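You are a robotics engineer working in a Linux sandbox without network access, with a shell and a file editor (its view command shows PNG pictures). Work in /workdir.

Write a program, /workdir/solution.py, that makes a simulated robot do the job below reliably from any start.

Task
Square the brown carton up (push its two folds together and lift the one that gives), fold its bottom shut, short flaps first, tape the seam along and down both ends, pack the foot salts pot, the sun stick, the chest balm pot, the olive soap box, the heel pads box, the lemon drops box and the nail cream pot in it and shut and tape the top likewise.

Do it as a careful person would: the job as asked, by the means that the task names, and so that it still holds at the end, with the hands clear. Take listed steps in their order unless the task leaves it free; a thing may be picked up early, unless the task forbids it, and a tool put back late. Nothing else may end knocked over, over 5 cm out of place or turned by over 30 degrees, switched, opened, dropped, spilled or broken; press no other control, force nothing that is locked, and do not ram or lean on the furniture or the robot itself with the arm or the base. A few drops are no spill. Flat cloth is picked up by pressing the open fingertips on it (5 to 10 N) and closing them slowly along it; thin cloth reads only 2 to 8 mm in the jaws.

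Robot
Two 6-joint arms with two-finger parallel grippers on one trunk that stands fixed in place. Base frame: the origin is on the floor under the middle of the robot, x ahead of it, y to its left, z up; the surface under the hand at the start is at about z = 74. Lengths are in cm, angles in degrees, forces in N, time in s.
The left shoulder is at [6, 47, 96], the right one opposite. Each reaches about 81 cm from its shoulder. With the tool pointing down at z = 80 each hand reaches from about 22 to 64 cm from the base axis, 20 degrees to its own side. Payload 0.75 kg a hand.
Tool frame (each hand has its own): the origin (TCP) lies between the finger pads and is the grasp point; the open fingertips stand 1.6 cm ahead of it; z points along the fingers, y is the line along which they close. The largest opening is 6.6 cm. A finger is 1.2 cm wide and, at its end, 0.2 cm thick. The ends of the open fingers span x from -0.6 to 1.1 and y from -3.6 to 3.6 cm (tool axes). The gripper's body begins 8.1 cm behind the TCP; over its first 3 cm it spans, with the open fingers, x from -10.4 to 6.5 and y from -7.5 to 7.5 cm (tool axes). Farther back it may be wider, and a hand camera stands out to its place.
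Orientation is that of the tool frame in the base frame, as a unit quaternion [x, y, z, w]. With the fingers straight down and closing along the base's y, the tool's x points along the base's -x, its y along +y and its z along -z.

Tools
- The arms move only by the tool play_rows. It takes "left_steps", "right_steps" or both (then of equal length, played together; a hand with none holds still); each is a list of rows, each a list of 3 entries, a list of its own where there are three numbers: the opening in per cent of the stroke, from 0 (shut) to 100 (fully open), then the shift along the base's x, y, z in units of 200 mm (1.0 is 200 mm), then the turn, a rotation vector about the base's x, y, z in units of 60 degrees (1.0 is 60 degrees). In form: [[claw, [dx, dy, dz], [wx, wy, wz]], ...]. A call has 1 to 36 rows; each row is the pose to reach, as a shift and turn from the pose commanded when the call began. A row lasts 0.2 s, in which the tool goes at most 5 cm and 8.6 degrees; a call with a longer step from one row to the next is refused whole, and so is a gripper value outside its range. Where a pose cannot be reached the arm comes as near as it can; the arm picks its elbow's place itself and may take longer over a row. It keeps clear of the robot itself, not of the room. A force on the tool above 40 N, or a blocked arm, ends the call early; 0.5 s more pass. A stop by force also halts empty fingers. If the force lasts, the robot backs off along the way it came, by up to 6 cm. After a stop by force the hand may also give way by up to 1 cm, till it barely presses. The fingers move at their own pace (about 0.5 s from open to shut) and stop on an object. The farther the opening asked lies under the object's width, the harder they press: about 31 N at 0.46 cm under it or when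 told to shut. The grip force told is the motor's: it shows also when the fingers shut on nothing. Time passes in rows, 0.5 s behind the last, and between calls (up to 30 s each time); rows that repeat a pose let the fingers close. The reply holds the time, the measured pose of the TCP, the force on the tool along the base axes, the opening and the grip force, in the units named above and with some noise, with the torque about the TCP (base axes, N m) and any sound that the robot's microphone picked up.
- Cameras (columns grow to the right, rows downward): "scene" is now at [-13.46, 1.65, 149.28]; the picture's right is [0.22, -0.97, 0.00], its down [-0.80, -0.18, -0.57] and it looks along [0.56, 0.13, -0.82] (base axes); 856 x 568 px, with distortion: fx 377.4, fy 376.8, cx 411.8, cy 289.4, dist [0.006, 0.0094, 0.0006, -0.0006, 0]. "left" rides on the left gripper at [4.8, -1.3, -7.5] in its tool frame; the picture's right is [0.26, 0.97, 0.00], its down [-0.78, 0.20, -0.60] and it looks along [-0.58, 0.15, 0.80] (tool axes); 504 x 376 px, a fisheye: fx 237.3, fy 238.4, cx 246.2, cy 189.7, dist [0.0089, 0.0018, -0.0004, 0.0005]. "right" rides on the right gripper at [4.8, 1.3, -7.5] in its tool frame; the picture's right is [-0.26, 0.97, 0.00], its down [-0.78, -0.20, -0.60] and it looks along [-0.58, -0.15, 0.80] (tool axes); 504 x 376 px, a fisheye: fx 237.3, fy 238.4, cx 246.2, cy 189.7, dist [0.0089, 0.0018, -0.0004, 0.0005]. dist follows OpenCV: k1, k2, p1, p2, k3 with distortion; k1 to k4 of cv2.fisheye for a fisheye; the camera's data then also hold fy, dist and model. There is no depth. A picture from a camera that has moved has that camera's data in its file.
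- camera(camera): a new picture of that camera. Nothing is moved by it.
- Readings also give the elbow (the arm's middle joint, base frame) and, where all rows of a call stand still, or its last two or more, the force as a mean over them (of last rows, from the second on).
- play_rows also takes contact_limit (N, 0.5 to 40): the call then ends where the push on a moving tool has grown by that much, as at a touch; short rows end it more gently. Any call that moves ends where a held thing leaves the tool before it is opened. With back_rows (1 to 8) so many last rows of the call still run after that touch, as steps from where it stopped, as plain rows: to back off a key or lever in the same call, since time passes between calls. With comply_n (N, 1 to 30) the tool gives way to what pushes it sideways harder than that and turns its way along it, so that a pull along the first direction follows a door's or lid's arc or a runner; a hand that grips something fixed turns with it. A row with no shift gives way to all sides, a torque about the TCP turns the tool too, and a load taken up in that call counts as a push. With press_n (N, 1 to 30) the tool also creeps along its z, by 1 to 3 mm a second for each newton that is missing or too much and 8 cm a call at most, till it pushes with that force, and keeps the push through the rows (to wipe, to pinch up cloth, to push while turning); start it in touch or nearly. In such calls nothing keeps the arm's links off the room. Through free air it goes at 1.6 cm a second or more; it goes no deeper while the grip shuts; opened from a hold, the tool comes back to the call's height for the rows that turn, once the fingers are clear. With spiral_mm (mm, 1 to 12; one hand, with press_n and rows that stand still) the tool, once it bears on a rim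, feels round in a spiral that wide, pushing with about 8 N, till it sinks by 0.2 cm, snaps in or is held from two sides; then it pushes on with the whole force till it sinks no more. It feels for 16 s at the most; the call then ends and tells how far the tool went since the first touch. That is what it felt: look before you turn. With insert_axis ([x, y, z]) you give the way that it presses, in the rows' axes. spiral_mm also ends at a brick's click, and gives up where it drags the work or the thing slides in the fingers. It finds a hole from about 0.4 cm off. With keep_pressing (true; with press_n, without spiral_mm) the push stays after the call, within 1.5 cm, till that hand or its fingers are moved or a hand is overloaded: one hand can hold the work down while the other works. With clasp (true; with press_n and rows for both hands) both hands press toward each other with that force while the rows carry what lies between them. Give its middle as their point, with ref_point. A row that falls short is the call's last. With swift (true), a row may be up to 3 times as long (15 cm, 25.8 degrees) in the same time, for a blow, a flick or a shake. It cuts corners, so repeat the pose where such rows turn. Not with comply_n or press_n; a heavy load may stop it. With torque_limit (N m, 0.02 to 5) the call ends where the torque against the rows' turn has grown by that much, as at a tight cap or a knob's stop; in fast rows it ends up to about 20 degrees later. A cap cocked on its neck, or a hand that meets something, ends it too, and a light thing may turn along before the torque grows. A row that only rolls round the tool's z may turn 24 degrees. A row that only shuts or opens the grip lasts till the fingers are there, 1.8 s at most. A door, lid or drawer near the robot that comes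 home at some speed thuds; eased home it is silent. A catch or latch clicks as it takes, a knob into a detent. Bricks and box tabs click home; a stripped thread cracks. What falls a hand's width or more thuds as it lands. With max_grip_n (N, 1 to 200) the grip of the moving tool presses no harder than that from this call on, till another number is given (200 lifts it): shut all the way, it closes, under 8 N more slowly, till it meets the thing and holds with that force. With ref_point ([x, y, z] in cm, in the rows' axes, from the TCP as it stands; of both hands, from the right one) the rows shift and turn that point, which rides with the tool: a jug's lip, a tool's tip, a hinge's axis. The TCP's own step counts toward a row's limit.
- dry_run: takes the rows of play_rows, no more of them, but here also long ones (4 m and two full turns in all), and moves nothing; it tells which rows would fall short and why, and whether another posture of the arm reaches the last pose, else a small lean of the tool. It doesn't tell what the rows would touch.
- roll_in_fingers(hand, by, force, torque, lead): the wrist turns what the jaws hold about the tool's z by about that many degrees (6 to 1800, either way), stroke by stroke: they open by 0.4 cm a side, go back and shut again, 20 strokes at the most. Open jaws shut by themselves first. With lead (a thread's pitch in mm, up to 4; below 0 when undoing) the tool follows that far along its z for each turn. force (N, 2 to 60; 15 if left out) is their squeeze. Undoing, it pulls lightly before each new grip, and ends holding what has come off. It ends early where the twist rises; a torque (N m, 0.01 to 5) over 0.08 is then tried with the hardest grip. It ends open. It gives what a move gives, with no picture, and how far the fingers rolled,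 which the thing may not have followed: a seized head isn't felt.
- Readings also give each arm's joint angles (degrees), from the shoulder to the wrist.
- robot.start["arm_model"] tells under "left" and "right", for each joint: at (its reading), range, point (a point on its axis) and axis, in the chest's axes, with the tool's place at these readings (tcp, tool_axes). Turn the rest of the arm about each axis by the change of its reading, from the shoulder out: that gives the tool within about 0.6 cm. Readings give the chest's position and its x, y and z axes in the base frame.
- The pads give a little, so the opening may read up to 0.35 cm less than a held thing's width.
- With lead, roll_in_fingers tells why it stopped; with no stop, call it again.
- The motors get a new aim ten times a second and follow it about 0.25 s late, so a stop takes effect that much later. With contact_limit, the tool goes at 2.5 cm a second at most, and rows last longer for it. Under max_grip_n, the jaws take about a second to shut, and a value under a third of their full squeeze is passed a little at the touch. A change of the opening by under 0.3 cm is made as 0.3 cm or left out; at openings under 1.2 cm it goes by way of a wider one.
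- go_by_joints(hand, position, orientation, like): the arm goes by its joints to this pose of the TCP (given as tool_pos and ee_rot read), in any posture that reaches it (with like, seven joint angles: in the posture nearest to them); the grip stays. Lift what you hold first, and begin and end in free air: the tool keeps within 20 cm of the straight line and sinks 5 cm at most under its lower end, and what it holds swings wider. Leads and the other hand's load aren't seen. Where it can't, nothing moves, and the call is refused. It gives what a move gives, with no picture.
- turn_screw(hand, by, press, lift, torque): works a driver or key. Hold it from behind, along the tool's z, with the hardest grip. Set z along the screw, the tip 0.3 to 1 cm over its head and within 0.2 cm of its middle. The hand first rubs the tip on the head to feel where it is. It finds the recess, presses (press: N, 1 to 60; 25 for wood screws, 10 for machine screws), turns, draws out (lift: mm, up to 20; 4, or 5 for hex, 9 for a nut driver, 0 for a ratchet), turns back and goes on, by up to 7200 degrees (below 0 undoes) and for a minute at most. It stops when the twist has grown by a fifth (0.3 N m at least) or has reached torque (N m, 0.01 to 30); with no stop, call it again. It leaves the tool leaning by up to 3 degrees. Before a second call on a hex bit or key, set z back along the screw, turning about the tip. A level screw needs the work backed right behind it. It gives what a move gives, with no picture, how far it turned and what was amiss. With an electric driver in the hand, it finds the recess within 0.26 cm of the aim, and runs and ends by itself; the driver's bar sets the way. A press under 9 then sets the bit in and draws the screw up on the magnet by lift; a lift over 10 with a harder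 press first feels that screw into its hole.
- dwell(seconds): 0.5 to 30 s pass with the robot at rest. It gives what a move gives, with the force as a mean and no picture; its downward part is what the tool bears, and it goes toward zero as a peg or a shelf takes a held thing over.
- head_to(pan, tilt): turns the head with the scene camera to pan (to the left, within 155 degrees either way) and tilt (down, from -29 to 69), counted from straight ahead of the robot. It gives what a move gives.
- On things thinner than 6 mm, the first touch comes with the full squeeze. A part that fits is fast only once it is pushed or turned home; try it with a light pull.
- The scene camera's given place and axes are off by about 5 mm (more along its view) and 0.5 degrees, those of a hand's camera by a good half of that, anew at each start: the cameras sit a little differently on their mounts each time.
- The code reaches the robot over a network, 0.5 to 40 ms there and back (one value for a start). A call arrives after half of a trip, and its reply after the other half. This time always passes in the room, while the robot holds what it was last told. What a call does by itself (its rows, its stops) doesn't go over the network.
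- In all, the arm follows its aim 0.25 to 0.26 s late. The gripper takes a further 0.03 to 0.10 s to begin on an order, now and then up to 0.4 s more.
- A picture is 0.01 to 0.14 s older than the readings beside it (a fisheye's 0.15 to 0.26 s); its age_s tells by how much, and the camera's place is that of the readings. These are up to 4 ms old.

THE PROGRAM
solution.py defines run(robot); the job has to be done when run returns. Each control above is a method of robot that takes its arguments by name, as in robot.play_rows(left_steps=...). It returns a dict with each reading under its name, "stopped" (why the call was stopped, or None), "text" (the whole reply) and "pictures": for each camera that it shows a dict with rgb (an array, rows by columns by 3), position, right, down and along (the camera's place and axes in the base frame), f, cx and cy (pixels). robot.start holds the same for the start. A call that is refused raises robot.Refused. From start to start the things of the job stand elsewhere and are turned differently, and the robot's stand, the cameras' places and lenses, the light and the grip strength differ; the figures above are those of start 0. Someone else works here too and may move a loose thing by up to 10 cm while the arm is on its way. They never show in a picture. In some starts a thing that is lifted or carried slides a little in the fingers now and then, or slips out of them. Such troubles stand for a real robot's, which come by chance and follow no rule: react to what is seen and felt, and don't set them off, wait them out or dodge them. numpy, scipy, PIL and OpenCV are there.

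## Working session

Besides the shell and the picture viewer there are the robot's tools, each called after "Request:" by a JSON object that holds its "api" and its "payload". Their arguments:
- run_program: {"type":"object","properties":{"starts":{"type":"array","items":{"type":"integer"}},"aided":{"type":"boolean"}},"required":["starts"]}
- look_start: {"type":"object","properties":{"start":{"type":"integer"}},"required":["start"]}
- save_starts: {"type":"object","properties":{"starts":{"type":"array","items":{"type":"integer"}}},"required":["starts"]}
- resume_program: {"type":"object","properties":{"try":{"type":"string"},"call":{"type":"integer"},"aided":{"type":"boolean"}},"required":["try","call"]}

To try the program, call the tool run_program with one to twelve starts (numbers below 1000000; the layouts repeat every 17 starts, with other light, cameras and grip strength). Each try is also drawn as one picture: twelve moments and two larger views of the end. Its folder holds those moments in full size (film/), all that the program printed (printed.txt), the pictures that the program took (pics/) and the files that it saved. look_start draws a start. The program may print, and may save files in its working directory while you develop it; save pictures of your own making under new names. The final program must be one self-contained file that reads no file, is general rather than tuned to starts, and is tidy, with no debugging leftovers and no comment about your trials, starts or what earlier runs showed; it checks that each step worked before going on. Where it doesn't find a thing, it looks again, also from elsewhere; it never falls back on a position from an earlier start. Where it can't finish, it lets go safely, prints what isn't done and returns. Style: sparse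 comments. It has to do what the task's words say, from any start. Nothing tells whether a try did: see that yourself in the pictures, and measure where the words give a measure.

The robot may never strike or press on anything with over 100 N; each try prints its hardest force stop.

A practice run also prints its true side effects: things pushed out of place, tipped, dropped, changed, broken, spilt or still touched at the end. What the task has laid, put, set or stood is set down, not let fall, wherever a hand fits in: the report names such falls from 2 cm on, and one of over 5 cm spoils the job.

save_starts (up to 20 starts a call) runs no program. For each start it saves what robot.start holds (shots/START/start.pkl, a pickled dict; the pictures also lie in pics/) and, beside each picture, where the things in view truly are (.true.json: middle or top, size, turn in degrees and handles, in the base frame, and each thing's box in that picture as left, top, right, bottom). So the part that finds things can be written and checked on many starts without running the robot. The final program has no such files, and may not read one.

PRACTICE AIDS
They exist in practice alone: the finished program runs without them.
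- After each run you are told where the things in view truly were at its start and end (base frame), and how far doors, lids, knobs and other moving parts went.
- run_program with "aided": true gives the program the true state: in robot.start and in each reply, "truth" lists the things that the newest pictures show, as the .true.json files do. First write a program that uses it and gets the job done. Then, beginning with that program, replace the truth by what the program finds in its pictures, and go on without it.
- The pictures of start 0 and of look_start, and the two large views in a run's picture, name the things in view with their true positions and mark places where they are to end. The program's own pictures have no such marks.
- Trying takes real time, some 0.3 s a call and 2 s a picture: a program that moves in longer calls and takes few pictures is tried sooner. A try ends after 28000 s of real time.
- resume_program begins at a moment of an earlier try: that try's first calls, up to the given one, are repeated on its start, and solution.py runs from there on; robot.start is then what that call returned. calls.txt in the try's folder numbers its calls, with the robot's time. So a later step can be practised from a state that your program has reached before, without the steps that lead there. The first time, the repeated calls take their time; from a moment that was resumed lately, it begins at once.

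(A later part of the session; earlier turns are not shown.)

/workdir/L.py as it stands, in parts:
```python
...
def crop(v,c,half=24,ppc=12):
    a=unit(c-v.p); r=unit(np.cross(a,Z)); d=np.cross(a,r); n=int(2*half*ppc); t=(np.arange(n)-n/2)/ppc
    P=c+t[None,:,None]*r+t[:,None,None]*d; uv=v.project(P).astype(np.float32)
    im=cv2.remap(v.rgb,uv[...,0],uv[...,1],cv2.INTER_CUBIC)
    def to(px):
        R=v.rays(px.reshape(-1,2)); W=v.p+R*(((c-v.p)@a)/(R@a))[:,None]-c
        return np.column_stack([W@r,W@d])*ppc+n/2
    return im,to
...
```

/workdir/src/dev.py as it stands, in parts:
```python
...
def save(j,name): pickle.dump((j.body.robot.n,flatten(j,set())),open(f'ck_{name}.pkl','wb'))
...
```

Request:
{"api": "run_program", "payload": {"starts": [22,23,24,25,26,27]}}

```text
start 22: the program ran to its end; ended at 1316 s after 805 calls; force stops 0; side effects: none; picture: runs/114_start22/film.png
truly, at the start (base frame, cm): foot salts pot middle [55.7, 35.1, 78.6], turned -176.0 degrees; brown carton inside top [36.8, 10.4, 82.7], turned -89.0 degrees; sun stick middle [57.9, -1.1, 78.8], turned 156.0 degrees; chest balm pot middle [57.7, 21.5, 77.0], turned 74.0 degrees; olive soap box middle [32.0, 35.4, 78.6], turned -146.0 degrees; heel pads box middle [51.1, -19.1, 78.4], turned -47.0 degrees; lemon drops box middle [41.5, -21.5, 77.9], turned 69.0 degrees; nail cream pot middle [43.6, 31.5, 77.4], turned 128.0 degrees; brown carton back bottom flap middle [32.7, -4.6, 76.0], turned to 0.0 degrees (shut 90.0, open 0.0); brown carton back wall middle [41.6, -4.5, 76.0], turned to 178.0 degrees (shut 90.0, open 0.0); packing board middle [41.5, 3.0, 74.4], turned -89.0 degrees; brown carton front bottom flap middle [32.4, 10.3, 75.1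], turned to 0.0 degrees (shut 90.0, open 0.0); brown carton back top flap middle [50.5, -4.3, 76.0], turned to 0.0 degrees (shut 90.0, open 0.0); brown carton left bottom flap middle [32.7, 13.9, 75.7], turned to 0.0 degrees (shut 90.0, open 0.0); brown carton left wall middle [41.2, 14.0, 75.7], turned to 2.0 degrees (shut 90.0, open 0.0); brown carton front top flap middle [50.2, 10.7, 75.1], turned to 0.0 degrees (shut 90.0, open 0.0)
truly, at the end (base frame, cm): brown carton middle [46.6, -6.5, 80.1], turned -45.0 degrees; red tape gun middle [42.9, -36.4, 77.8], turned 0.0 degrees; brown carton back top flap middle [38.5, -14.7, 85.2], turned to 90.2 degrees (shut 90.0, open 0.0); brown carton right top flap middle [46.4, -17.2, 84.8], turned to 89.9 degrees (shut 90.0, open 0.0); brown carton back wall middle [35.8, -17.3, 80.1], turned to 90.4 degrees (shut 90.0, open 0.0); brown carton front top flap middle [43.9, -9.2, 85.2], turned to 90.3 degrees (shut 90.0, open 0.0); brown carton left top flap middle [36.1, -6.7, 84.8], turned to 89.9 degrees (shut 90.0, open 0.0)
truly, parts that move: brown carton back bottom flap turns from 90 (shut) to 0 (open) degrees: 0 at the start, -21.4 to 90.3 on the way, 90 at the end; brown carton back wall turns from 90 (shut) to 0 (open) degrees: 178 at the start, 45 to 178 on the way, 90.4 at the end; brown carton front bottom flap turns from 90 (shut) to 0 (open) degrees: 0 at the start, -21.8 to 90.3 on the way, 90 at the end; brown carton back top flap turns from 90 (shut) to 0 (open) degrees: 0 at the start, -102.6 to 90.3 on the way, 90.2 at the end; brown carton left bottom flap turns from 90 (shut) to 0 (open) degrees: 0 at the start, 0 to 111.6 on the way, 89.8 at the end; brown carton left wall turns from 90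 (shut) to 0 (open) degrees: 2 at the start, 2 to 135 on the way, 89.6 at the end; brown carton front top flap turns from 90 (shut) to 0 (open) degrees: 0 at the start, -88.4 to 90.3 on the way, 90.3 at the end; brown carton left top flap turns from 90 (shut) to 0 (open) degrees: 0 at the start, 0 to 101.7 on the way, 89.9 at the end
The carton is packed, shut and taped.

start 23: the program ran to its end; ended at 1361 s after 842 calls; force stops 0; side effects: none; picture: runs/114_start23/film.png
truly, at the start (base frame, cm): foot salts pot middle [55.7, 22.8, 78.6], turned -135.0 degrees; brown carton inside top [37.0, 7.1, 82.7], turned -89.0 degrees; sun stick middle [65.7, -12.4, 75.7], turned 92.0 degrees; chest balm pot middle [57.7, 14.1, 77.0], turned -12.0 degrees; olive soap box middle [43.5, 30.0, 78.6], turned 65.0 degrees; heel pads box middle [46.1, -26.4, 78.4], turned -89.0 degrees; lemon drops box middle [39.4, -24.2, 77.9], turned 48.0 degrees; nail cream pot middle [30.6, 22.7, 77.4], turned -53.0 degrees; brown carton back bottom flap middle [32.9, -8.0, 76.0], turned to 0.0 degrees (shut 90.0, open 0.0); brown carton back wall middle [41.8, -7.8, 76.0], turned to 178.0 degrees (shut 90.0, open 0.0); packing board middle [41.6, -0.3, 74.4], turned -89.0 degrees; brown carton back top flap middle [50.7, -7.6, 76.0], turned to 0.0 degrees (shut 90.0, open 0.0); brown carton front bottom flap middle [32.6, 7.0, 75.1], turned to 0.0 degrees (shut 90.0, open 0.0); brown carton left bottom flap middle [32.9, 10.6, 75.7], turned to 0.0 degrees (shut 90.0, open 0.0); brown carton left wall middle [41.4, 10.7, 75.7], turned to 2.0 degrees (shut 90.0, open 0.0); brown carton front top flap middle [50.4, 7.4, 75.1], turned to 0.0 degrees (shut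 90.0, open 0.0)
truly, at the end (base frame, cm): brown carton middle [46.9, -5.2, 80.1], turned -44.0 degrees; red tape gun middle [44.2, -39.3, 77.8], turned 0.0 degrees; brown carton back top flap middle [39.0, -13.7, 85.2], turned to 90.2 degrees (shut 90.0, open 0.0); brown carton right top flap middle [46.9, -15.9, 84.8], turned to 89.9 degrees (shut 90.0, open 0.0); brown carton back wall middle [36.4, -16.4, 80.1], turned to 90.6 degrees (shut 90.0, open 0.0); brown carton front top flap middle [44.2, -7.9, 85.2], turned to 90.2 degrees (shut 90.0, open 0.0); brown carton left top flap middle [36.3, -5.7, 84.8], turned to 89.9 degrees (shut 90.0, open 0.0)
truly, parts that move: brown carton back bottom flap turns from 90 (shut) to 0 (open) degrees: 0 at the start, -8 to 90.3 on the way, 90.1 at the end; brown carton back wall turns from 90 (shut) to 0 (open) degrees: 178 at the start, 45 to 178 on the way, 90.6 at the end; brown carton back top flap turns from 90 (shut) to 0 (open) degrees: 0 at the start, -97 to 90.3 on the way, 90.2 at the end; brown carton front bottom flap turns from 90 (shut) to 0 (open) degrees: 0 at the start, -2.4 to 90.3 on the way, 90 at the end; brown carton left bottom flap turns from 90 (shut) to 0 (open) degrees: 0 at the start, 0 to 111.9 on the way, 89.8 at the end; brown carton left wall turns from 90 (shut) to 0 (open) degrees: 2 at the start, 2 to 97.5 on the way, 89.4 at the end; brown carton front top flap turns from 90 (shut) to 0 (open) degrees: 0 at the start, -86.7 to 90.3 on the way, 90.2 at the end; brown carton left top flap turns from 90 (shut) to 0 (open) degrees: 0 at the start, 0 to 101.7 on the way, 89.9 at the end
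Once more: the nail cream pot is not where it was.
The carton is packed, shut and taped.

start 24: the program ran to its end; ended at 1248 s after 766 calls; force stops 0; side effects: none; picture: runs/114_start24/film.png
truly, at the start (base frame, cm): foot salts pot middle [47.0, 15.7, 78.6], turned 97.0 degrees; brown carton inside top [35.9, 0.4, 82.7], turned -88.0 degrees; sun stick middle [70.4, -29.2, 77.9], turned 131.0 degrees; chest balm pot middle [48.6, 28.5, 77.0], turned 85.0 degrees; olive soap box middle [33.9, 24.2, 78.6], turned -146.0 degrees; heel pads box middle [47.6, -27.4, 78.4], turned -174.0 degrees; lemon drops box middle [32.7, -30.1, 77.9], turned 178.0 degrees; nail cream pot middle [41.8, 26.6, 77.4], turned -167.0 degrees; brown carton back bottom flap middle [32.0, -14.7, 76.0], turned to 0.0 degrees (shut 90.0, open 0.0); brown carton left bottom flap middle [31.8, 3.8, 75.7], turned to 0.0 degrees (shut 90.0, open 0.0); brown carton left wall middle [40.3, 4.1, 75.7], turned to 2.0 degrees (shut 90.0, open 0.0); brown carton front bottom flap middle [31.5, 0.3, 75.1], turned to 0.0 degrees (shut 90.0, open 0.0); brown carton back wall middle [40.9, -14.4, 76.0], turned to 178.0 degrees (shut 90.0, open 0.0); packing board middle [40.7, -6.9, 74.4], turned -88.0 degrees; brown carton left top flap middle [48.8, 4.4, 75.7], turned to 0.0 degrees (shut 90.0, open 0.0); brown carton back top flap middle [49.8, -14.1, 76.0], turned to 0.0 degrees (shut 90.0, open 0.0)
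truly, at the end (base frame, cm): brown carton middle [47.0, -5.6, 80.1], turned -44.0 degrees; red tape gun middle [42.4, -46.0, 77.8], turned 1.0 degrees; brown carton back top flap middle [39.2, -14.0, 85.2], turned to 90.2 degrees (shut 90.0, open 0.0); brown carton back wall middle [36.5, -16.8, 80.1], turned to 91.3 degrees (shut 90.0, open 0.0); brown carton front top flap middle [44.4, -8.3, 85.2], turned to 90.2 degrees (shut 90.0, open 0.0); brown carton left top flap middle [36.6, -6.0, 84.8], turned to 89.9 degrees (shut 90.0, open 0.0)
truly, parts that move: brown carton back bottom flap turns from 90 (shut) to 0 (open) degrees: 0 at the start, -7.8 to 90.3 on the way, 90.1 at the end; brown carton left bottom flap turns from 90 (shut) to 0 (open) degrees: 0 at the start, 0 to 111.5 on the way, 89.8 at the end; brown carton left wall turns from 90 (shut) to 0 (open) degrees: 2 at the start, 2 to 97.6 on the way, 88.7 at the end; brown carton front bottom flap turns from 90 (shut) to 0 (open) degrees: 0 at the start, -2.2 to 90.3 on the way, 90 at the end; brown carton back wall turns from 90 (shut) to 0 (open) degrees: 178 at the start, 45 to 178 on the way, 91.3 at the end; brown carton left top flap turns from 90 (shut) to 0 (open) degrees: 0 at the start, 0 to 101.7 on the way, 89.9 at the end; brown carton back top flap turns from 90 (shut) to 0 (open) degrees: 0 at the start, -99.4 to 90.3 on the way, 90.2 at the end; brown carton front top flap turns from 90 (shut) to 0 (open) degrees: 0 at the start, -86.3 to 90.3 on the way, 90.2 at the end
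Once more: the chest balm pot is not where it was.
The carton is packed, shut and taped.

start 25: the program ran to its end; ended at 1044 s after 664 calls; force stops 0; side effects: none; picture: runs/114_start25/film.png
truly, at the start (base frame, cm): foot salts pot middle [64.7, 23.3, 77.7], turned 23.0 degrees; brown carton inside top [36.6, 6.1, 82.7], turned -89.0 degrees; sun stick middle [55.3, -23.6, 78.8], turned -44.0 degrees; chest balm pot middle [57.1, 0.1, 77.0], turned -83.0 degrees; olive soap box middle [39.2, 20.6, 78.6], turned -152.0 degrees; heel pads box middle [66.7, -36.7, 77.5], turned 65.0 degrees; lemon drops box middle [29.4, -25.5, 77.9], turned 26.0 degrees; nail cream pot middle [37.3, 30.8, 77.4], turned 126.0 degrees; brown carton back bottom flap middle [32.5, -9.0, 76.0], turned to 0.0 degrees (shut 90.0, open 0.0); brown carton back wall middle [41.3, -8.8, 76.0], turned to 178.0 degrees (shut 90.0, open 0.0); packing board middle [41.2, -1.3, 74.4], turned -89.0 degrees; brown carton back top flap middle [50.2, -8.7, 76.0], turned to 0.0 degrees (shut 90.0, open 0.0); brown carton front bottom flap middle [32.2, 6.0, 75.1], turned to 0.0 degrees (shut 90.0, open 0.0); brown carton left bottom flap middle [32.5, 9.5, 75.7], turned to 0.0 degrees (shut 90.0, open 0.0); brown carton left wall middle [41.0, 9.7, 75.7], turned to 2.0 degrees (shut 90.0, open 0.0); brown carton front top flap middle [50.0, 6.3, 75.1], turned to 0.0 degrees (shut 90.0, open 0.0)
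truly, at the end (base frame, cm): brown carton middle [29.8, -16.2, 87.5], turned -54.0 degrees; foot salts pot middle [51.8, 40.8, 78.6], turned 67.0 degrees; brown carton inside top [36.0, -11.7, 92.0], turned -54.0 degrees; sun stick middle [45.8, -52.8, 77.9], turned -135.0 degrees; chest balm pot middle [43.7, 40.6, 77.0], turned -69.0 degrees; olive soap box middle [35.6, 40.5, 78.6], turned 1.0 degrees; heel pads box middle [53.5, -52.7, 77.5], turned 0.0 degrees; lemon drops box middle [37.6, -53.1, 77.0], turned 0.0 degrees; nail cream pot middle [27.5, 40.4, 77.4], turned -144.0 degrees; brown carton right bottom flap middle [40.3, -17.6, 92.2], turned to 89.6 degrees (shut 90.0, open 0.0); brown carton front bottom flap middle [32.9, -13.9, 92.7], turned to 88.5 degrees (shut 90.0, open 0.0); brown carton right wall middle [42.6, -20.7, 87.5], turned to 90.4 degrees (shut 90.0, open 0.0); red tape gun middle [42.6, -40.4, 77.8], turned 0.0 degrees; brown carton back bottom flap middle [39.1, -9.3, 92.7], turned to 88.6 degrees (shut 90.0, open 0.0); brown carton right top flap middle [42.5, -20.7, 79.1], turned to -0.0 degrees (shut 90.0, open 0.0); brown carton front top flap middle [29.8, -16.2, 78.7], turned to -0.1 degrees (shut 90.0, open 0.0)
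truly, parts that move: brown carton back bottom flap turns from 90 (shut) to 0 (open) degrees: 0 at the start, -18.3 to 90.3 on the way, 88.6 at the end; brown carton back wall turns from 90 (shut) to 0 (open) degrees: 178 at the start, 45 to 178 on the way, 89.6 at the end; brown carton back top flap turns from 90 (shut) to 0 (open) degrees: 0 at the start, 0 to 0 on the way, 0 at the end; brown carton front bottom flap turns from 90 (shut) to 0 (open) degrees: 0 at the start, -25.4 to 90.2 on the way, 88.5 at the end; brown carton left bottom flap turns from 90 (shut) to 0 (open) degrees: 0 at the start, 0 to 111.8 on the way, 89.6 at the end; brown carton left wall turns from 90 (shut) to 0 (open) degrees: 2 at the start, 2 to 135 on the way, 90.4 at the end; brown carton front top flap turns from 90 (shut) to 0 (open) degrees: 0 at the start, -3.8 to 1.4 on the way, -0.1 at the end; brown carton left top flap turns from 90 (shut) to 0 (open) degrees: 0 at the start, 0 to 0 on the way, 0 at the end
Once more: the foot salts pot is not where it was.
Once more: the tape gun slipped.
Once more: the seam is out of reach.
Once more: the seam is out of reach.
Once more: the seam is out of reach.
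Once more: the tape gun slipped.
Stopped, because the seam is out of reach. Not done: folding and taping its bottom; turning it over; packing the goods; folding and taping its top; drawing the hands back.

start 26: the program ran to its end; ended at 1647 s after 955 calls; force stops 0; side effects: none; picture: runs/114_start26/film.png
truly, at the start (base frame, cm): foot salts pot middle [65.2, 18.2, 76.2], turned -88.0 degrees; brown carton inside top [37.9, 2.1, 82.7], turned -89.0 degrees; sun stick middle [66.9, -30.4, 75.8], turned -87.0 degrees; chest balm pot middle [59.3, 0.0, 77.0], turned -126.0 degrees; olive soap box middle [35.3, 18.3, 78.6], turned 94.0 degrees; heel pads box middle [48.5, -30.9, 78.4], turned -76.0 degrees; lemon drops box middle [40.1, -29.5, 77.9], turned -6.0 degrees; nail cream pot middle [30.6, 30.1, 77.4], turned -136.0 degrees; brown carton back bottom flap middle [33.7, -13.0, 76.0], turned to 0.0 degrees (shut 90.0, open 0.0); brown carton back wall middle [42.6, -12.8, 76.0], turned to 178.0 degrees (shut 90.0, open 0.0); packing board middle [42.5, -5.3, 74.4], turned -89.0 degrees; brown carton front bottom flap middle [33.5, 2.0, 75.1], turned to 0.0 degrees (shut 90.0, open 0.0); brown carton left bottom flap middle [33.9, 5.5, 75.7], turned to 0.0 degrees (shut 90.0, open 0.0); brown carton back top flap middle [51.5, -12.7, 76.0], turned to 0.0 degrees (shut 90.0, open 0.0); brown carton left wall middle [42.3, 5.7, 75.7], turned to 2.0 degrees (shut 90.0, open 0.0); brown carton front top flap middle [51.3, 2.3, 75.1], turned to 0.0 degrees (shut 90.0, open 0.0)
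truly, at the end (base frame, cm): brown carton middle [45.7, -4.8, 80.1], turned -47.0 degrees; red tape gun middle [43.9, -44.3, 77.8], turned 0.0 degrees; brown carton back top flap middle [37.4, -12.8, 85.2], turned to 90.2 degrees (shut 90.0, open 0.0); brown carton back wall middle [34.6, -15.4, 80.1], turned to 90.8 degrees (shut 90.0, open 0.0); brown carton right wall middle [47.8, -18.3, 80.1], turned to 89.2 degrees (shut 90.0, open 0.0); brown carton front top flap middle [42.9, -7.4, 85.2], turned to 90.3 degrees (shut 90.0, open 0.0); brown carton left top flap middle [35.2, -4.7, 84.8], turned to 89.9 degrees (shut 90.0, open 0.0)
truly, parts that move: brown carton back bottom flap turns from 90 (shut) to 0 (open) degrees: 0 at the start, -9.6 to 90.4 on the way, 90.1 at the end; brown carton back wall turns from 90 (shut) to 0 (open) degrees: 178 at the start, 45 to 178 on the way, 90.8 at the end; brown carton front bottom flap turns from 90 (shut) to 0 (open) degrees: 0 at the start, -2.4 to 90.3 on the way, 90 at the end; brown carton left bottom flap turns from 90 (shut) to 0 (open) degrees: 0 at the start, 0 to 111.8 on the way, 89.8 at the end; brown carton back top flap turns from 90 (shut) to 0 (open) degrees: 0 at the start, -103.1 to 90.3 on the way, 90.2 at the end; brown carton left wall turns from 90 (shut) to 0 (open) degrees: 2 at the start, 2 to 96.9 on the way, 89.2 at the end; brown carton front top flap turns from 90 (shut) to 0 (open) degrees: 0 at the start, -90 to 90.3 on the way, 90.3 at the end; brown carton left top flap turns from 90 (shut) to 0 (open) degrees: 0 at the start, 0 to 101.7 on the way, 89.9 at the end
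The carton is packed, shut and taped.

start 27: the program ran to its end; ended at 1269 s after 776 calls; force stops 0; side effects: none; picture: runs/114_start27/film.png
truly, at the start (base frame, cm): foot salts pot middle [70.1, 21.8, 77.7], turned 72.0 degrees; brown carton inside top [36.7, 8.5, 82.7], turned -89.0 degrees; sun stick middle [51.7, -22.4, 78.8], turned -165.0 degrees; chest balm pot middle [47.2, 36.0, 77.0], turned 31.0 degrees; olive soap box middle [34.9, 35.7, 78.6], turned -119.0 degrees; heel pads box middle [61.7, -5.1, 76.3], turned -89.0 degrees; lemon drops box middle [29.6, -26.9, 77.9], turned 7.0 degrees; nail cream pot middle [39.9, 23.8, 77.4], turned -113.0 degrees; brown carton back bottom flap middle [32.6, -6.6, 76.0], turned to 0.0 degrees (shut 90.0, open 0.0); brown carton back wall middle [41.5, -6.4, 76.0], turned to 178.0 degrees (shut 90.0, open 0.0); brown carton left bottom flap middle [32.5, 11.9, 75.7], turned to 0.0 degrees (shut 90.0, open 0.0); brown carton left wall middle [41.0, 12.1, 75.7], turned to 2.0 degrees (shut 90.0, open 0.0); packing board middle [41.3, 1.1, 74.4], turned -89.0 degrees; brown carton front bottom flap middle [32.2, 8.4, 75.1], turned to 0.0 degrees (shut 90.0, open 0.0); brown carton back top flap middle [50.4, -6.2, 76.0], turned to 0.0 degrees (shut 90.0, open 0.0); brown carton left top flap middle [49.5, 12.3, 75.7], turned to 0.0 degrees (shut 90.0, open 0.0)
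truly, at the end (base frame, cm): brown carton middle [46.5, -6.7, 80.1], turned -46.0 degrees; red tape gun middle [42.7, -38.0, 77.8], turned 0.0 degrees; brown carton back top flap middle [38.6, -15.1, 85.2], turned to 90.2 degrees (shut 90.0, open 0.0); brown carton back wall middle [35.8, -17.7, 80.1], turned to 92.1 degrees (shut 90.0, open 0.0); brown carton front top flap middle [43.8, -9.3, 85.2], turned to 90.3 degrees (shut 90.0, open 0.0); brown carton left top flap middle [36.1, -6.8, 84.8], turned to 89.9 degrees (shut 90.0, open 0.0)
truly, parts that move: brown carton back bottom flap turns from 90 (shut) to 0 (open) degrees: 0 at the start, 0 to 90.2 on the way, 90.1 at the end; brown carton back wall turns from 90 (shut) to 0 (open) degrees: 178 at the start, 92.1 to 178 on the way, 92.1 at the end; brown carton left bottom flap turns from 90 (shut) to 0 (open) degrees: 0 at the start, 0 to 89.8 on the way, 89.8 at the end; brown carton left wall turns from 90 (shut) to 0 (open) degrees: 2 at the start, 2 to 87.9 on the way, 87.9 at the end; brown carton front bottom flap turns from 90 (shut) to 0 (open) degrees: 0 at the start, 0 to 90.2 on the way, 90 at the end; brown carton back top flap turns from 90 (shut) to 0 (open) degrees: 0 at the start, -51.6 to 90.3 on the way, 90.2 at the end; brown carton left top flap turns from 90 (shut) to 0 (open) degrees: 0 at the start, 0 to 101.7 on the way, 89.9 at the end; brown carton front top flap turns from 90 (shut) to 0 (open) degrees: 0 at the start, -46.9 to 90.3 on the way, 90.3 at the end
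Once more: the heel pads box is not where it was.
The carton is packed, shut and taped.
```

View /workdir/runs/114_start25/film.png

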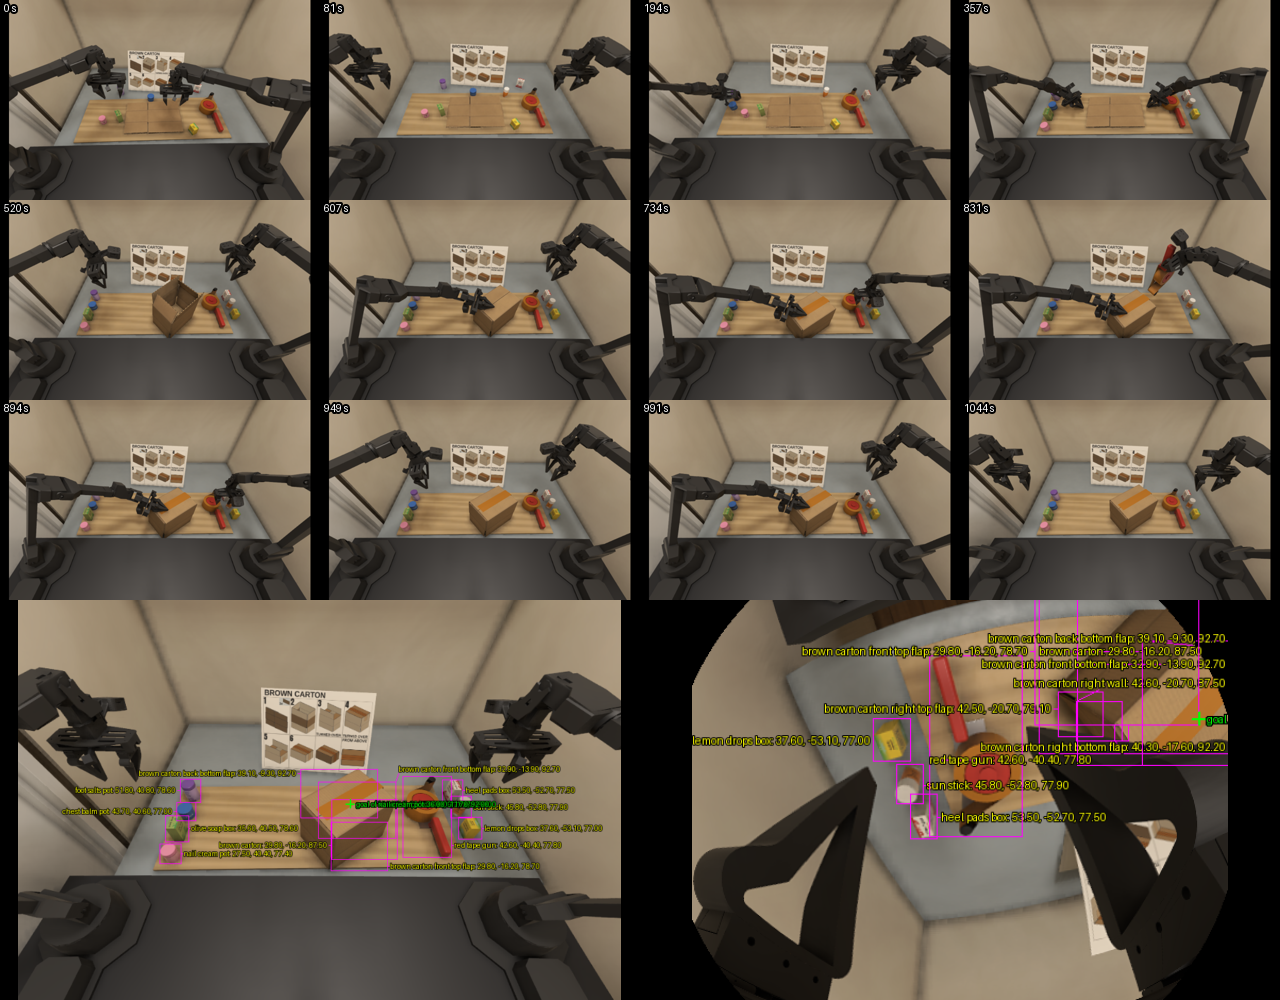

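```bash
cd /workdir && ls runs/114_start25 runs/114_start25/film && cat runs/114_start25/printed.txt && sed -n 300,664p runs/114_start25/calls.txt | cut -c1-60 | awk '{printf "%s | ", $0} END {print ""}' | cut -c1-6000; cat mk2.py; cat src/k_turn.py
```

```text
runs/114_start25:
calls.txt
film
film.png
pics
printed.txt
solution.py

runs/114_start25/film:
00_0s.png
01_81s.png
02_194s.png
03_357s.png
04_520s.png
05_607s.png
06_734s.png
07_831s.png
08_894s.png
09_949s.png
10_991s.png
11_1044s.png
Once more: the foot salts pot is not where it was.
Once more: the tape gun slipped.
Once more: the seam is out of reach.
Once more: the seam is out of reach.
Once more: the seam is out of reach.
Once more: the tape gun slipped.
Stopped, because the seam is out of reach. Not done: folding and taping its bottom; turning it over; packing the goods; folding and taping its top; drawing the hands back.
300 437.3 s camera | 301 437.7 s camera | 302 438.0 s camera | 303 443.4 s play_rows | 304 444.6 s go_by_joints | 305 446.6 s play_rows | 306 447.3 s play_rows | 307 448.1 s play_rows | 308 448.8 s play_rows | 309 450.1 s play_rows | 310 451.4 s play_rows | 311 452.4 s play_rows | 312 454.9 s play_rows | 313 457.2 s play_rows | 314 458.8 s play_rows | 315 462.0 s play_rows | 316 463.2 s go_by_joints | 317 467.2 s play_rows | 318 467.9 s play_rows | 319 468.2 s camera | 320 468.6 s camera | 321 468.9 s camera | 322 475.7 s play_rows | 323 476.8 s go_by_joints | 324 479.5 s play_rows | 325 480.3 s play_rows | 326 481.0 s play_rows | 327 482.3 s play_rows | 328 483.6 s play_rows | 329 485.0 s play_rows | 330 487.9 s play_rows | 331 490.2 s play_rows | 332 491.8 s play_rows | 333 494.9 s play_rows | 334 496.0 s go_by_joints | 335 500.2 s play_rows | 336 500.9 s play_rows | 337 501.2 s camera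 | 338 501.6 s camera | 339 501.9 s camera | 340 504.7 s play_rows | 341 505.4 s play_rows | 342 506.2 s play_rows | 343 507.9 s play_rows | 344 509.0 s play_rows | 345 512.2 s play_rows | 346 513.5 s play_rows | 347 515.5 s play_rows | 348 517.0 s play_rows | 349 518.9 s play_rows | 350 519.7 s play_rows | 351 520.0 s camera | 352 520.3 s camera | 353 520.7 s camera | 354 525.3 s play_rows | 355 526.4 s go_by_joints | 356 527.7 s play_rows | 357 528.4 s play_rows | 358 531.2 s play_rows | 359 531.9 s play_rows | 360 532.6 s play_rows | 361 533.4 s play_rows | 362 539.7 s play_rows | 363 544.1 s play_rows | 364 548.0 s play_rows | 365 550.0 s play_rows | 366 551.0 s go_by_joints | 367 554.0 s play_rows | 368 554.7 s play_rows | 369 555.0 s camera | 370 555.4 s camera | 371 561.7 s play_rows | 372 562.4 s play_rows | 373 563.1 s play_rows | 374 569.1 s play_rows | 375 572.4 s play_rows | 376 572.7 s camera | 377 573.1 s camera | 378 574.5 s play_rows | 379 578.2 s play_rows | 380 579.3 s play_rows | 381 580.5 s play_rows | 382 581.8 s play_rows | 383 584.1 s play_rows | 384 584.9 s play_rows | 385 585.2 s camera | 386 585.5 s camera | 387 589.3 s play_rows | 388 590.0 s play_rows | 389 590.8 s play_rows | 390 591.5 s play_rows | 391 591.8 s camera | 392 592.2 s camera | 393 594.8 s play_rows | 394 595.9 s play_rows | 395 599.0 s play_rows | 396 599.9 s play_rows | 397 601.0 s play_rows | 398 602.2 s play_rows | 399 604.9 s play_rows | 400 605.7 s go_by_joints | 401 606.4 s play_rows | 402 606.7 s camera | 403 607.1 s camera | 404 610.9 s play_rows | 405 611.6 s play_rows | 406 612.3 s play_rows | 407 612.6 s camera | 408 613.0 s camera | 409 615.6 s play_rows | 410 616.5 s play_rows | 411 619.6 s play_rows | 412 620.8 s play_rows | 413 622.7 s play_rows | 414 627.6 s play_rows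 | 415 628.4 s play_rows | 416 628.7 s camera | 417 630.3 s play_rows | 418 631.0 s play_rows | 419 633.2 s play_rows | 420 635.1 s play_rows | 421 640.6 s play_rows | 422 645.0 s play_rows | 423 651.1 s play_rows | 424 655.2 s play_rows | 425 657.4 s play_rows | 426 658.3 s play_rows | 427 659.2 s play_rows | 428 663.8 s play_rows | 429 670.5 s play_rows | 430 673.1 s play_rows | 431 678.2 s play_rows | 432 682.8 s play_rows | 433 683.5 s play_rows | 434 688.7 s play_rows | 435 689.9 s play_rows | 436 691.5 s play_rows | 437 695.0 s play_rows | 438 700.8 s play_rows | 439 701.5 s go_by_joints | 440 702.2 s play_rows | 441 705.4 s play_rows | 442 706.1 s play_rows | 443 706.4 s camera | 444 706.8 s camera | 445 707.1 s camera | 446 708.1 s camera | 447 710.0 s play_rows | 448 710.7 s play_rows | 449 711.0 s camera | 450 712.8 s play_rows | 451 713.5 s play_rows | 452 713.8 s camera | 453 718.8 s play_rows | 454 719.5 s play_rows | 455 720.2 s play_rows | 456 721.0 s play_rows | 457 723.1 s play_rows | 458 724.2 s play_rows | 459 725.6 s play_rows | 460 727.3 s play_rows | 461 728.0 s play_rows | 462 728.4 s camera | 463 728.7 s camera | 464 732.6 s play_rows | 465 733.4 s play_rows | 466 734.1 s play_rows | 467 734.4 s camera | 468 734.8 s camera | 469 737.4 s play_rows | 470 738.5 s play_rows | 471 741.6 s play_rows | 472 742.8 s play_rows | 473 744.5 s play_rows | 474 749.7 s play_rows | 475 750.0 s camera | 476 755.0 s play_rows | 477 755.8 s play_rows | 478 760.9 s play_rows | 479 762.2 s play_rows | 480 763.8 s play_rows | 481 764.5 s play_rows | 482 765.6 s play_rows | 483 769.4 s play_rows | 484 770.1 s play_rows | 485 770.8 s play_rows | 486 771.9 s play_rows | 487 777.5 s play_rows | 488 778.2 s play_rows | 489 781.0 s play_rows | 490 781.8 s play_rows | 491 784.9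 s play_rows | 492 785.6 s play_rows | 493 786.0 s camera | 494 786.3 s camera | 495 786.7 s camera | 496 787.5 s camera | 497 789.3 s play_rows | 498 790.1 s play_rows | 499 790.4 s camera | 500 792.1 s play_rows | 501 792.9 s play_rows | 502 793.2 s camera | 503 798.0 s play_rows | 504 798.7 s play_rows | 505 799.4 s play_rows | 506 800.1 s play_rows | 507 802.4 s play_rows | 508 803.5 s play_rows | 509 804.8 s play_rows | 510 806.6 s play_rows | 511 807.3 s play_rows | 512 807.6 s camera | 513 808.0 s camera | 514 811.6 s play_rows | 515 812.4 s play_rows | 516 813.1 s play_rows | 517 813.4 s camera | 518 813.8 s camera | 519 816.4 s play_rows | 520 817.7 s play_rows | 521 820.9 s play_rows | 522 822.0 s play_rows | 523 823.7 s play_rows | 524 828.9 s play_rows | 525 829.6 s play_rows | 526 830.4 s play_rows | 527 830.7 s camera | 528 835.7 s play_rows | 529 836.4 s play_rows | 530 841.5 s play_rows | 531 842.8 s play_rows | 532 844.3 s play_rows | 533 845.5 s play_rows | 534 846.7 s play_rows | 535 850.4 s play_rows | 536 851.1 s play_rows | 537 851.9 s play_rows | 538 853.0 s play_rows | 539 858.6 s play_rows | 540 859.3 s play_rows | 541 862.1 s play_rows | 542 862.8 s play_rows | 543 866.0 s play_rows | 544 866.7 s play_rows | 545 867.0 s camera | 546 867.4 s camera | 547 867.7 s camera | 548 868.6 s camera | 549 870.4 s play_rows | 550 871.1 s play_rows | 551 871.4 s camera | 552 873.2 s play_rows | 553 873.9 s play_rows | 554 874.2 s camera | 555 878.9 s pla
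import sys,glob,pickle,base64,zlib
# mk2.py [run start checkpoint]: solution.py = src/[a-y]_*.py + dev.py + e2.py
src=''.join(open(f).read() for f in sorted(glob.glob('src/[a-y]_*.py')))
import os,re
src=re.sub(r'(?m)^( *)#D ',r'\1',src).replace('  #D ','; ')
st='STATE=None\nCALL0=0\nFROM=None\n'
if len(sys.argv)>3:
    run=glob.glob(f'runs/{sys.argv[1].zfill(3)}_start{sys.argv[2]}')[0]; raw=open(f'{run}/ck_{sys.argv[3]}.pkl','rb').read(); n=pickle.loads(raw)[0]
    st=f'STATE={base64.b64encode(zlib.compress(raw))!r}\nCALL0={n}\nFROM={sys.argv[3]!r}\n'; print('resume',run[5:],n)
open('solution.py','w').write(src+open('src/dev.py').read()+st+f"UNTIL={os.environ.get('UNTIL',99)}\n"+open('e2.py').read())


# ---------------------------------------------------------------- turning the carton over

CORNER = vec(7.9, 11.4, 0)
CLASP, CLASP_BELOW = 14, 1.8


def cupping(k, middle, R, pitch, out=0, force=0):
    """Open fingers round one of two opposite corners; middle and R are the carton's, at the height of the clasp."""
    d = k * unit((1, 1, 0))
    tip = k * CORNER + (out - STROKE / 2 + .6 * abs(sin(pitch))) * d
    hand = frame(-d * cos(pitch) - Z * sin(pitch), -k * np.cross(d, Z))
    return tip_at(middle + R @ tip, R @ hand, STROKE, (-k * force * R @ unit(CORNER), TIP * Z))


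def clasping_way(k, start, goal, over):
    """Clasps the carton, takes it to a goal, rolling it over about its diagonal if need be, and lets go."""
    below = CLASP_BELOW * (1 if start.stance == 'bottom up' else -1)
    middle, end = start.centre - below * Z, goal.centre + (CLASP_BELOW - .3) * Z
    corners = (start.panels.reshape(-1, 3) - middle) @ start.R
    yaw = goal.yaw + over * 2 * atan(*CORNER[:2])
    way = [cupping(k, middle + up * Z, start.R, 34, *step) for up, *step in ((7, 7), (0, 4.5), (0, 1.5), (0, 0), (0, 0, CLASP))]
    for t in np.linspace(0, 1, 25):
        R = rz(start.yaw + (yaw - start.yaw) * t) @ turn(186 * over * t * unit(CORNER))
        place = vec(*(middle + (end - middle) * t)[:2], BOARD + 1.5 + over - (corners @ R.T)[:, 2].min())
        way.append(cupping(k, place, R, (34 + 4 * t) * cos(186 * over * t), 0, CLASP))
    R = rz(yaw) @ turn(180 * over * unit(CORNER))
    leave = ((0, 0, CLASP), (0, 0, 3), (0, 1), (2.5, 4), (12, 6.5))
    return way + [cupping(k, end + up * Z, R, 38 * cos(180 * over), *step) for up, *step in leave]


class Turner(Taper):
    def clasped(self):
        """Whether the hands, which press toward each other, are kept as far apart as the carton's corners would."""
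        #D print('clasped', math.dist(self.left.pose.p, self.right.pose.p) - math.dist(self.left.aim.p, self.right.aim.p))
        return abs(math.dist(self.left.pose.p, self.right.pose.p) - math.dist(self.left.aim.p, self.right.aim.p)) < 2.5

    def clasp_and_move(self, goals):
        """Takes the carton in both hands to the goal that suits them best."""
        start, blocks = self.carton, self.body.obstacles('carton')

        def ways_to(goal):
            return {side: clasping_way(k, start, goal, goal.stance != start.stance) for side, k in SIDE.items()}

        def leeway(goal):
            return min(1, *(self.leeway(self.body.arms[side], way, blocks, -.5) for side, way in ways_to(goal).items()))

        goal = max(goals, key=leeway)
        if leeway(goal) <= -.5:
            raise Failed('the arms have no room to move the carton')
        ways = ways_to(goal)
        self.approach(**ways)
        self.follow(ways, slice(1, 2), speed=2)
        if not (self.follow(ways, slice(2, 5), speed=.7, hold=1) and self.clasped()):
            self.follow(ways, slice(3, None, -1), speed=1.5)
            raise Failed('the hands missed the corners of the carton')
        #D self.dev('clasp')
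        reached = 5
        for _ in range(4):
            if self.follow(ways, slice(reached, -5), speed=2.5, spin=6):
                break
            reached = min(range(5, 30), key=lambda i: steps_between(self.left.pose, ways['left'][i], .1, .5))
        #D self.dev('rolled')
        self.follow(ways, slice(-5, -3), speed=.6)  #D self.dev('down')
        self.follow(ways, slice(-3, None), speed=1.5)  #D self.dev('free')
        self.note_carton(goal)
        if goal.stance != start.stance:
            self.strips = []

    def turn_over(self):
        if self.carton.stance == 'bottom up':
            self.clasp_and_move([Carton('upright', x, y, yaw) for yaw in (0, -10, -20, -30) for x, y in ((39, -7), (39, -2), (36, -4))])
        self.see_carton()

    def is_workable(self):
        try:
            self.gun_hold = gun_hold(DROOP)
            self.latching_ways()
            self.plan_strip()
        except Failed:
            return False
        return self.steepest > 60

    def put_in_place(self, slack=1):
        """Turns and shifts the carton to where both hands can work on it: by a long flap while it is open and empty."""
        for _ in range(3):
            carton = self.carton
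            goal = Carton(carton.stance, *WORK[carton.stance], carton.skew, carton.flaps)
            off = max(math.dist(carton.place, goal.place) / 1.5, abs(carton.yaw - goal.yaw) / 2.5)
            by_a_flap = abs(carton.flaps[NEAR]) < 35 and carton.flaps[[LEFT, RIGHT]].min() < DOWN_ALREADY and \
                not any(carton.encloses(item.centre) for item in self.items)
            if off < (slack if by_a_flap else 1) or (not by_a_flap and off < 4 and self.is_workable()):
                return
            if by_a_flap:
                holds = [on_flap(NEAR, carton.flaps[NEAR], lean, radius=3.3) for lean in (0, -25, 25)]
                self.carry(self.right, NEAR, [(hold, 0) for hold in holds + flipped(holds)], goal)
            else:
                self.clasp_and_move([goal])
            self.see_carton()
```

```bash
cd /workdir && ls runs/114_start25/pics | grep png | sed -n 60,130p | tr '\n' ' '; cat c60.py; cat e2.py; sed -n 1,126p src/dev.py
```

```text
338_right.png 356_scene.png 357_left.png 358_right.png 375_scene.png 376_left.png 377_right.png 389_scene.png 390_left.png 391_right.png 408_scene.png 409_left.png 415_scene.png 416_left.png 424_scene.png 425_right.png 430_scene.png 431_right.png 441_scene.png 442_right.png 446_scene.png 447_right.png 455_scene.png 484_scene.png 485_left.png 486_right.png 487_scene.png 490_left.png 493_right.png 503_scene.png 504_right.png 508_scene.png 509_right.png 516_scene.png 534_scene.png 535_left.png 536_right.png 537_scene.png 540_left.png 543_right.png 553_scene.png 554_right.png 558_scene.png 559_right.png 568_scene.png 586_scene.png 587_left.png 588_right.png 589_scene.png 592_left.png 595_right.png 605_scene.png 606_right.png 610_scene.png 611_right.png 614_scene.png 615_right.png 623_scene.png 641_scene.png 642_left.png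 643_right.png 644_scene.png 647_left.png 650_right.png 659_scene.png 660_right.png 664_scene.png 665_right.png 675_scene.png 676_right.png 681_scene.png from L import *
import sys
run,st=map(int,sys.argv[1:3]); ns=list(map(int,sys.argv[3:]))
S=[s for s in shots(run,st) if s[0] in ns]
mont([Image.fromarray(s[3]['rgb']).resize((504,376)) for s in S],'/workdir/v/a.png',min(3,len(S)),labels=[f'{s[0]} {s[2]} {s[1]}' for s in S])
def run(robot):
    global END,JOB
    robot=Spy(robot); j=restore(STATE,robot) if STATE else Job(robot); JOB=j; S=j.stages(); j.stage=getattr(j,'stage',0)
    for k,v in vars(Job(robot)).items(): vars(j).setdefault(k,v)
    for it in j.items: vars(it).setdefault('lost_at',None)
    try:
        while j.stage<min(len(S),UNTIL):
            END='top' if j.stage>4 else 'bottom'; print('==',S[j.stage][0]); t=j.do(S[j.stage][1])
            if t: raise t
            j.stage+=1; save(j,f's{j.stage}')
    except Exception as e:
        import traceback; print(traceback.format_exc()); say('FAILED',j.stage,repr(e),[f.name for f in traceback.extract_tb(e.__traceback__)][1:])
    say('stage',j.stage,'call',robot.n,f'cpu {time.process_time():.0f}')
import pickle, base64, zlib
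np.set_printoptions(precision=2, suppress=True, linewidth=160)
def fm(v, n=1): return '(' + ','.join(f'{x:.{n}f}' for x in v) + ')'
say=print
def print(*a,**k):
    with open('log.txt','a') as o: say(*a,file=o,**k)
    if a and isinstance(a[0],str) and a[0][:4] in ('STOP','SHOR','Once'): say(*[str(x)[:90] for x in a])
class Spy:
    """dev wrapper: keeps the newest truth, logs everything"""
    def __init__(s, robot): s.merge = None; s._r = robot; s.start = robot.start; s.Refused = robot.Refused; s.T = {}; s.last = robot.start; s.n = CALL0; s.tag = ''; s.note(robot.start)
    def note(s, r):
        if r.get('truth'): s.T = {t['name'].replace('brown carton ', ''): t for t in r['truth']}
        if s.merge is not None and r.get('truth'): s.merge.update(s.T)
        if 'time_s' in r: s.last = r
    def __getattr__(s, k):
        f = getattr(s._r, k)
        def g(**a):
            r = f(**a); s.n += 1; s.note(r)
            if r.get('stopped'): print('STOP', s.n, r['stopped'][:150])
            for key in r:
                if 'reach' in key: print('SHORT', s.n, key[:10], r[key])
            if k == 'camera':
                c = r['pictures'][a['camera']]
                with open('shots.pkl', 'ab') as o: pickle.dump((s.n, s.tag, a['camera'], {**c, 'rgb': cv2.imencode('.png', c['rgb'])[1]}, r.get('truth'), {k: v for k, v in s.last.items() if k not in ('pictures', 'text', 'truth')}), o)
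            return r
        return g
def flatten(o,seen):
    if isinstance(o,(Spy,View)): return None
    if isinstance(o,tuple) and hasattr(o,'_fields'): return ('#T',type(o).__name__,[flatten(x,seen) for x in o])
    if type(o).__name__ in globals() and hasattr(o,'__dict__') and not isinstance(o,np.ndarray):
        if id(o) in seen: return ('#R',id(o))
        seen.add(id(o)); return ('#O',type(o).__name__,id(o),{k:flatten(v,seen) for k,v in o.__dict__.items() if not callable(v)})
    if isinstance(o,dict): return {k:flatten(v,seen) for k,v in o.items()}
    if isinstance(o,(list,tuple)): return type(o)(flatten(x,seen) for x in o)
    return o
def unflatten(o,seen):
    if isinstance(o,tuple) and o and isinstance(o[0],str) and o[0][:1]=='#':
        if o[0]=='#T': return globals()[o[1]](*[unflatten(x,seen) for x in o[2]])
        if o[0]=='#R': return seen[o[1]]
        x=seen[o[2]]=object.__new__(globals()[o[1]]); x.__dict__.update({k:unflatten(v,seen) for k,v in o[3].items()}); return x
    if isinstance(o,dict): return {k:unflatten(v,seen) for k,v in o.items()}
    if isinstance(o,(list,tuple)): return type(o)(unflatten(x,seen) for x in o)
    return o
def save(j,name): pickle.dump((j.body.robot.n,flatten(j,set())),open(f'ck_{name}.pkl','wb'))
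def restore(blob,robot):
    j=unflatten(pickle.loads(zlib.decompress(base64.b64decode(blob)))[1],{}); j.body.robot=robot; return j
def flaps(b):
    return ' '.join(f"{''.join(w[0] for w in n.split()[:2])}={t['now']:.0f}" for n, t in sorted(b.robot.T.items()) if 'flap' in n)
def tbox(b, end='bottom'):
    T = b.robot.T; P = {k: vec(*T[f'{k} {end} flap']['pivot']) for k in ('left', 'right', 'front', 'back') if f'{k} {end} flap' in T}
    if 'left' in P and 'right' in P: c = (P['left'] + P['right']) / 2; n = unit((P['left'] - P['right']) * vec(1, 1, 0))
    else: c = (P['front'] + P['back']) / 2 - .4 * Z; n = unit(np.cross(Z, P['back'] - P['front']))
    return c, n * np.sign(n @ vec(-.5, 1, 0))
def guntrue(b):
    t = b.robot.T['red tape gun']; h = vec(*t['handles'][0]); d = unit(vec(*t['centre']) - h)
    w = unit(np.cross(d, -b.right.pose.R[:, 1])); u = turn(-10.2 * w) @ d; G = np.column_stack([u, np.cross(w, u), w])
    return h + 23.5 * u - 3.3 * G[:, 1], G
END='bottom'
def tcart(T):
    """true state from the truth list: walls and flaps"""
    s=''
    for n in ('left wall','right wall'):
        if n in T: s=f"a={T[n]['now']:.0f}"; break
    else:
        if 'back wall' in T: s=f"a={180-T['back wall']['now']:.0f}"
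    s+=' '+' '.join(f"{''.join(w[0] for w in n.split()[:2])}={t['now']:.0f}" for n,t in sorted(T.items()) if 'flap' in n and (abs(t['now'])>1.5 or END in n))
    if 'brown carton' in T: t=T['brown carton']; s+=f" C{t['centre']} y{t['yaw']} t{t['tilt']}"
    return s
def dev(j,tag,cam='scene'):
    r=j.body.robot; r.tag=tag; r.camera(camera=cam)
    print(r.n,tag,*[f"{a.side[0]}{fm(a.pose.p-a.aim.p)}o{a.opening:.1f}" for a in (j.left,j.right)],tcart(r.T),*j.body.sounds); j.body.sounds=[]
Job.dev=dev
_see=Folder.see_carton
def see_logged(j,*arms):
    r=j.body.robot; r.tag='seen'; r.merge={}; c=_see(j,*arms); T,r.merge=r.merge,None; print(r.n,'seen',fm(j.carton.numbers),f'{j.score:.0f} |',tcart(T)); arms or save(j,f'c{r.n}'); return c
Folder.see_carton=see_logged
def seen(j,*arms): return j.see_carton(*arms)
def gunlog(j,tag):
    r=j.body.robot; r.tag=str(tag); r.camera(camera='scene'); c=j.carton; a=j.right; h=j.gun_hold
    s=f'{r.n} {tag} read{fm((a.pose.p+a.pose.R@(-h.p@h.R)-c.top)@c.R)}'
    try:
        c1,n1=tbox(j.body,END)
        if 'left '+END+' flap' not in r.T and not ('front '+END+' flap' in r.T): raise KeyError
        j.tb=c1,n1
    except KeyError: c1,n1=getattr(j,'tb',(c.top,c.R[:,1]))
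    if 'red tape gun' in r.T:
        o,G=guntrue(j.body); B=np.column_stack([np.cross(n1,Z),n1,Z]); u=G[:,0]@B; ut=G[:,0]@a.pose.R
        s+=f' true{fm((o-c1)@B)} lean{atan(-u[1],-u[2]):.0f} side{57*u[0]:.0f} droop{atan(ut[2],ut[0]):.0f} box{fm(((c1-c.top)@c.R)[:2])}'
    print(s,flaps(j.body)[:17],*j.body.sounds); j.body.sounds=[]
_take=Body.take
def take_logged(s,reply):
    row=[]
    for h,a in s.arms.items():
        q=np.delete(vec(*reply[h+'_joint angles']),2); qc=min(inverse(h,a.sent.p,a.sent.R) or [q],key=lambda x:np.abs(wrap(x-q)).max())
        if h+'_ft_force' in reply: row.append((h,q,wrap(qc-q),vec(*reply[h+'_ft_force']),vec(*reply[h+'_wrist_torque']),a.aim.push))
    if isinstance(s.robot,Spy):
        with open('forces.pkl','ab') as o: pickle.dump((s.robot.n,reply['stopped'],row),o)
    return _take(s,reply)
Body.take=take_logged
_track=Item.track
def track_logged(it,view):
    was=it.centre; ok=_track(it,view); JOB and itemlog(JOB,it,was,ok); return ok
Item.track=track_logged; JOB=None
def itemlog(j,it,was,ok):
    r=j.body.robot; t=r.T.get(it.name); R=j.carton.R if j.carton else np.eye(3)
    print(r.n,it.name[:4],ok,f'{it.score:.2f}',fm(it.centre),'seen',fm((it.centre-was)@R),f'tilt{it.tilt:.0f}',*(['true',fm((vec(*t['centre'])+(CX,0,0)-was)@R),f"tilt{t['tilt']}"] if t else []))
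CX=-.3
def cartonlog(j,c,score,views):
    r=j.body.robot; print(r.n,'carton',fm(c.numbers),f'{score:.0f}',r.T.get('inside',{}).get('top'),r.T.get('inside',{}).get('yaw'))
def holdlog(j,it,arm,hold,h):
    r=j.body.robot; P=arm.pose; a,b=it.held(P,hold),it.held(P,h); t=r.T.get(it.name)
    print(r.n,'hold',it.name[:4],f'{it.score:.2f} o{arm.opening:.1f}',fm((b.centre-a.centre)@P.R),f'tilt{b.tilt:.0f}',*(['true',fm((vec(*t['centre'])+(CX,0,0)-a.centre)@P.R),f"tilt{t['tilt']}"] if t else []))
_pers=Porter.persevere
def pers(j,*a):
    ok=_pers(j,*a); save(j,f'c{j.body.robot.n}'); return ok
Porter.persevere=pers
def safe(f):
    def g(*a):
        try: return f(*a)
        except Exception as e: print('logger',f.__name__,repr(e))
    return g
itemlog,holdlog,cartonlog,gunlog,tcart=map(safe,(itemlog,holdlog,cartonlog,gunlog,tcart)); Job.dev=safe(dev)
_inspect=Bench.inspect
def inspect_logged(j,it,view):
    r=j.body.robot; r.tag='inspect'; ok=_inspect(j,it,view); t=r.T.get(it.name); print(r.n,'inspect',it.name[:4],ok,fm(it.centre),f'tilt{it.tilt:.0f}',*([t['centre'],t['tilt']] if t else [])); return ok
Bench.inspect=inspect_logged
```

```bash
cd /workdir && cat > pm.py <<'EOF'
# pm.py run start n1 n2 ...: montage of a run's own pictures (pics/)
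from PIL import Image, ImageDraw
import sys,glob
d=glob.glob(f'runs/{sys.argv[1]}_start{sys.argv[2]}')[0]; ims=[]
for n in sys.argv[3:]:
    f=glob.glob(f'{d}/pics/{n.zfill(3)}_*.png')[0]; im=Image.open(f).convert('RGB')
    if 'scene' in f: im=im.crop((280,120,700,433))
    im=im.resize((504,376)); ImageDraw.Draw(im).text((4,4),f.split('/')[-1],fill='yellow'); ims.append(im)
c=min(3,len(ims)); M=Image.new('RGB',(504*c,376*((len(ims)+c-1)//c)))
for i,im in enumerate(ims): M.paste(im,(504*(i%c),376*(i//c)))
M.save('v/a.png')
EOF
python pm.py 114 25 389 424 455 484 485 486 487 490 493
```

```text
(no output)
```

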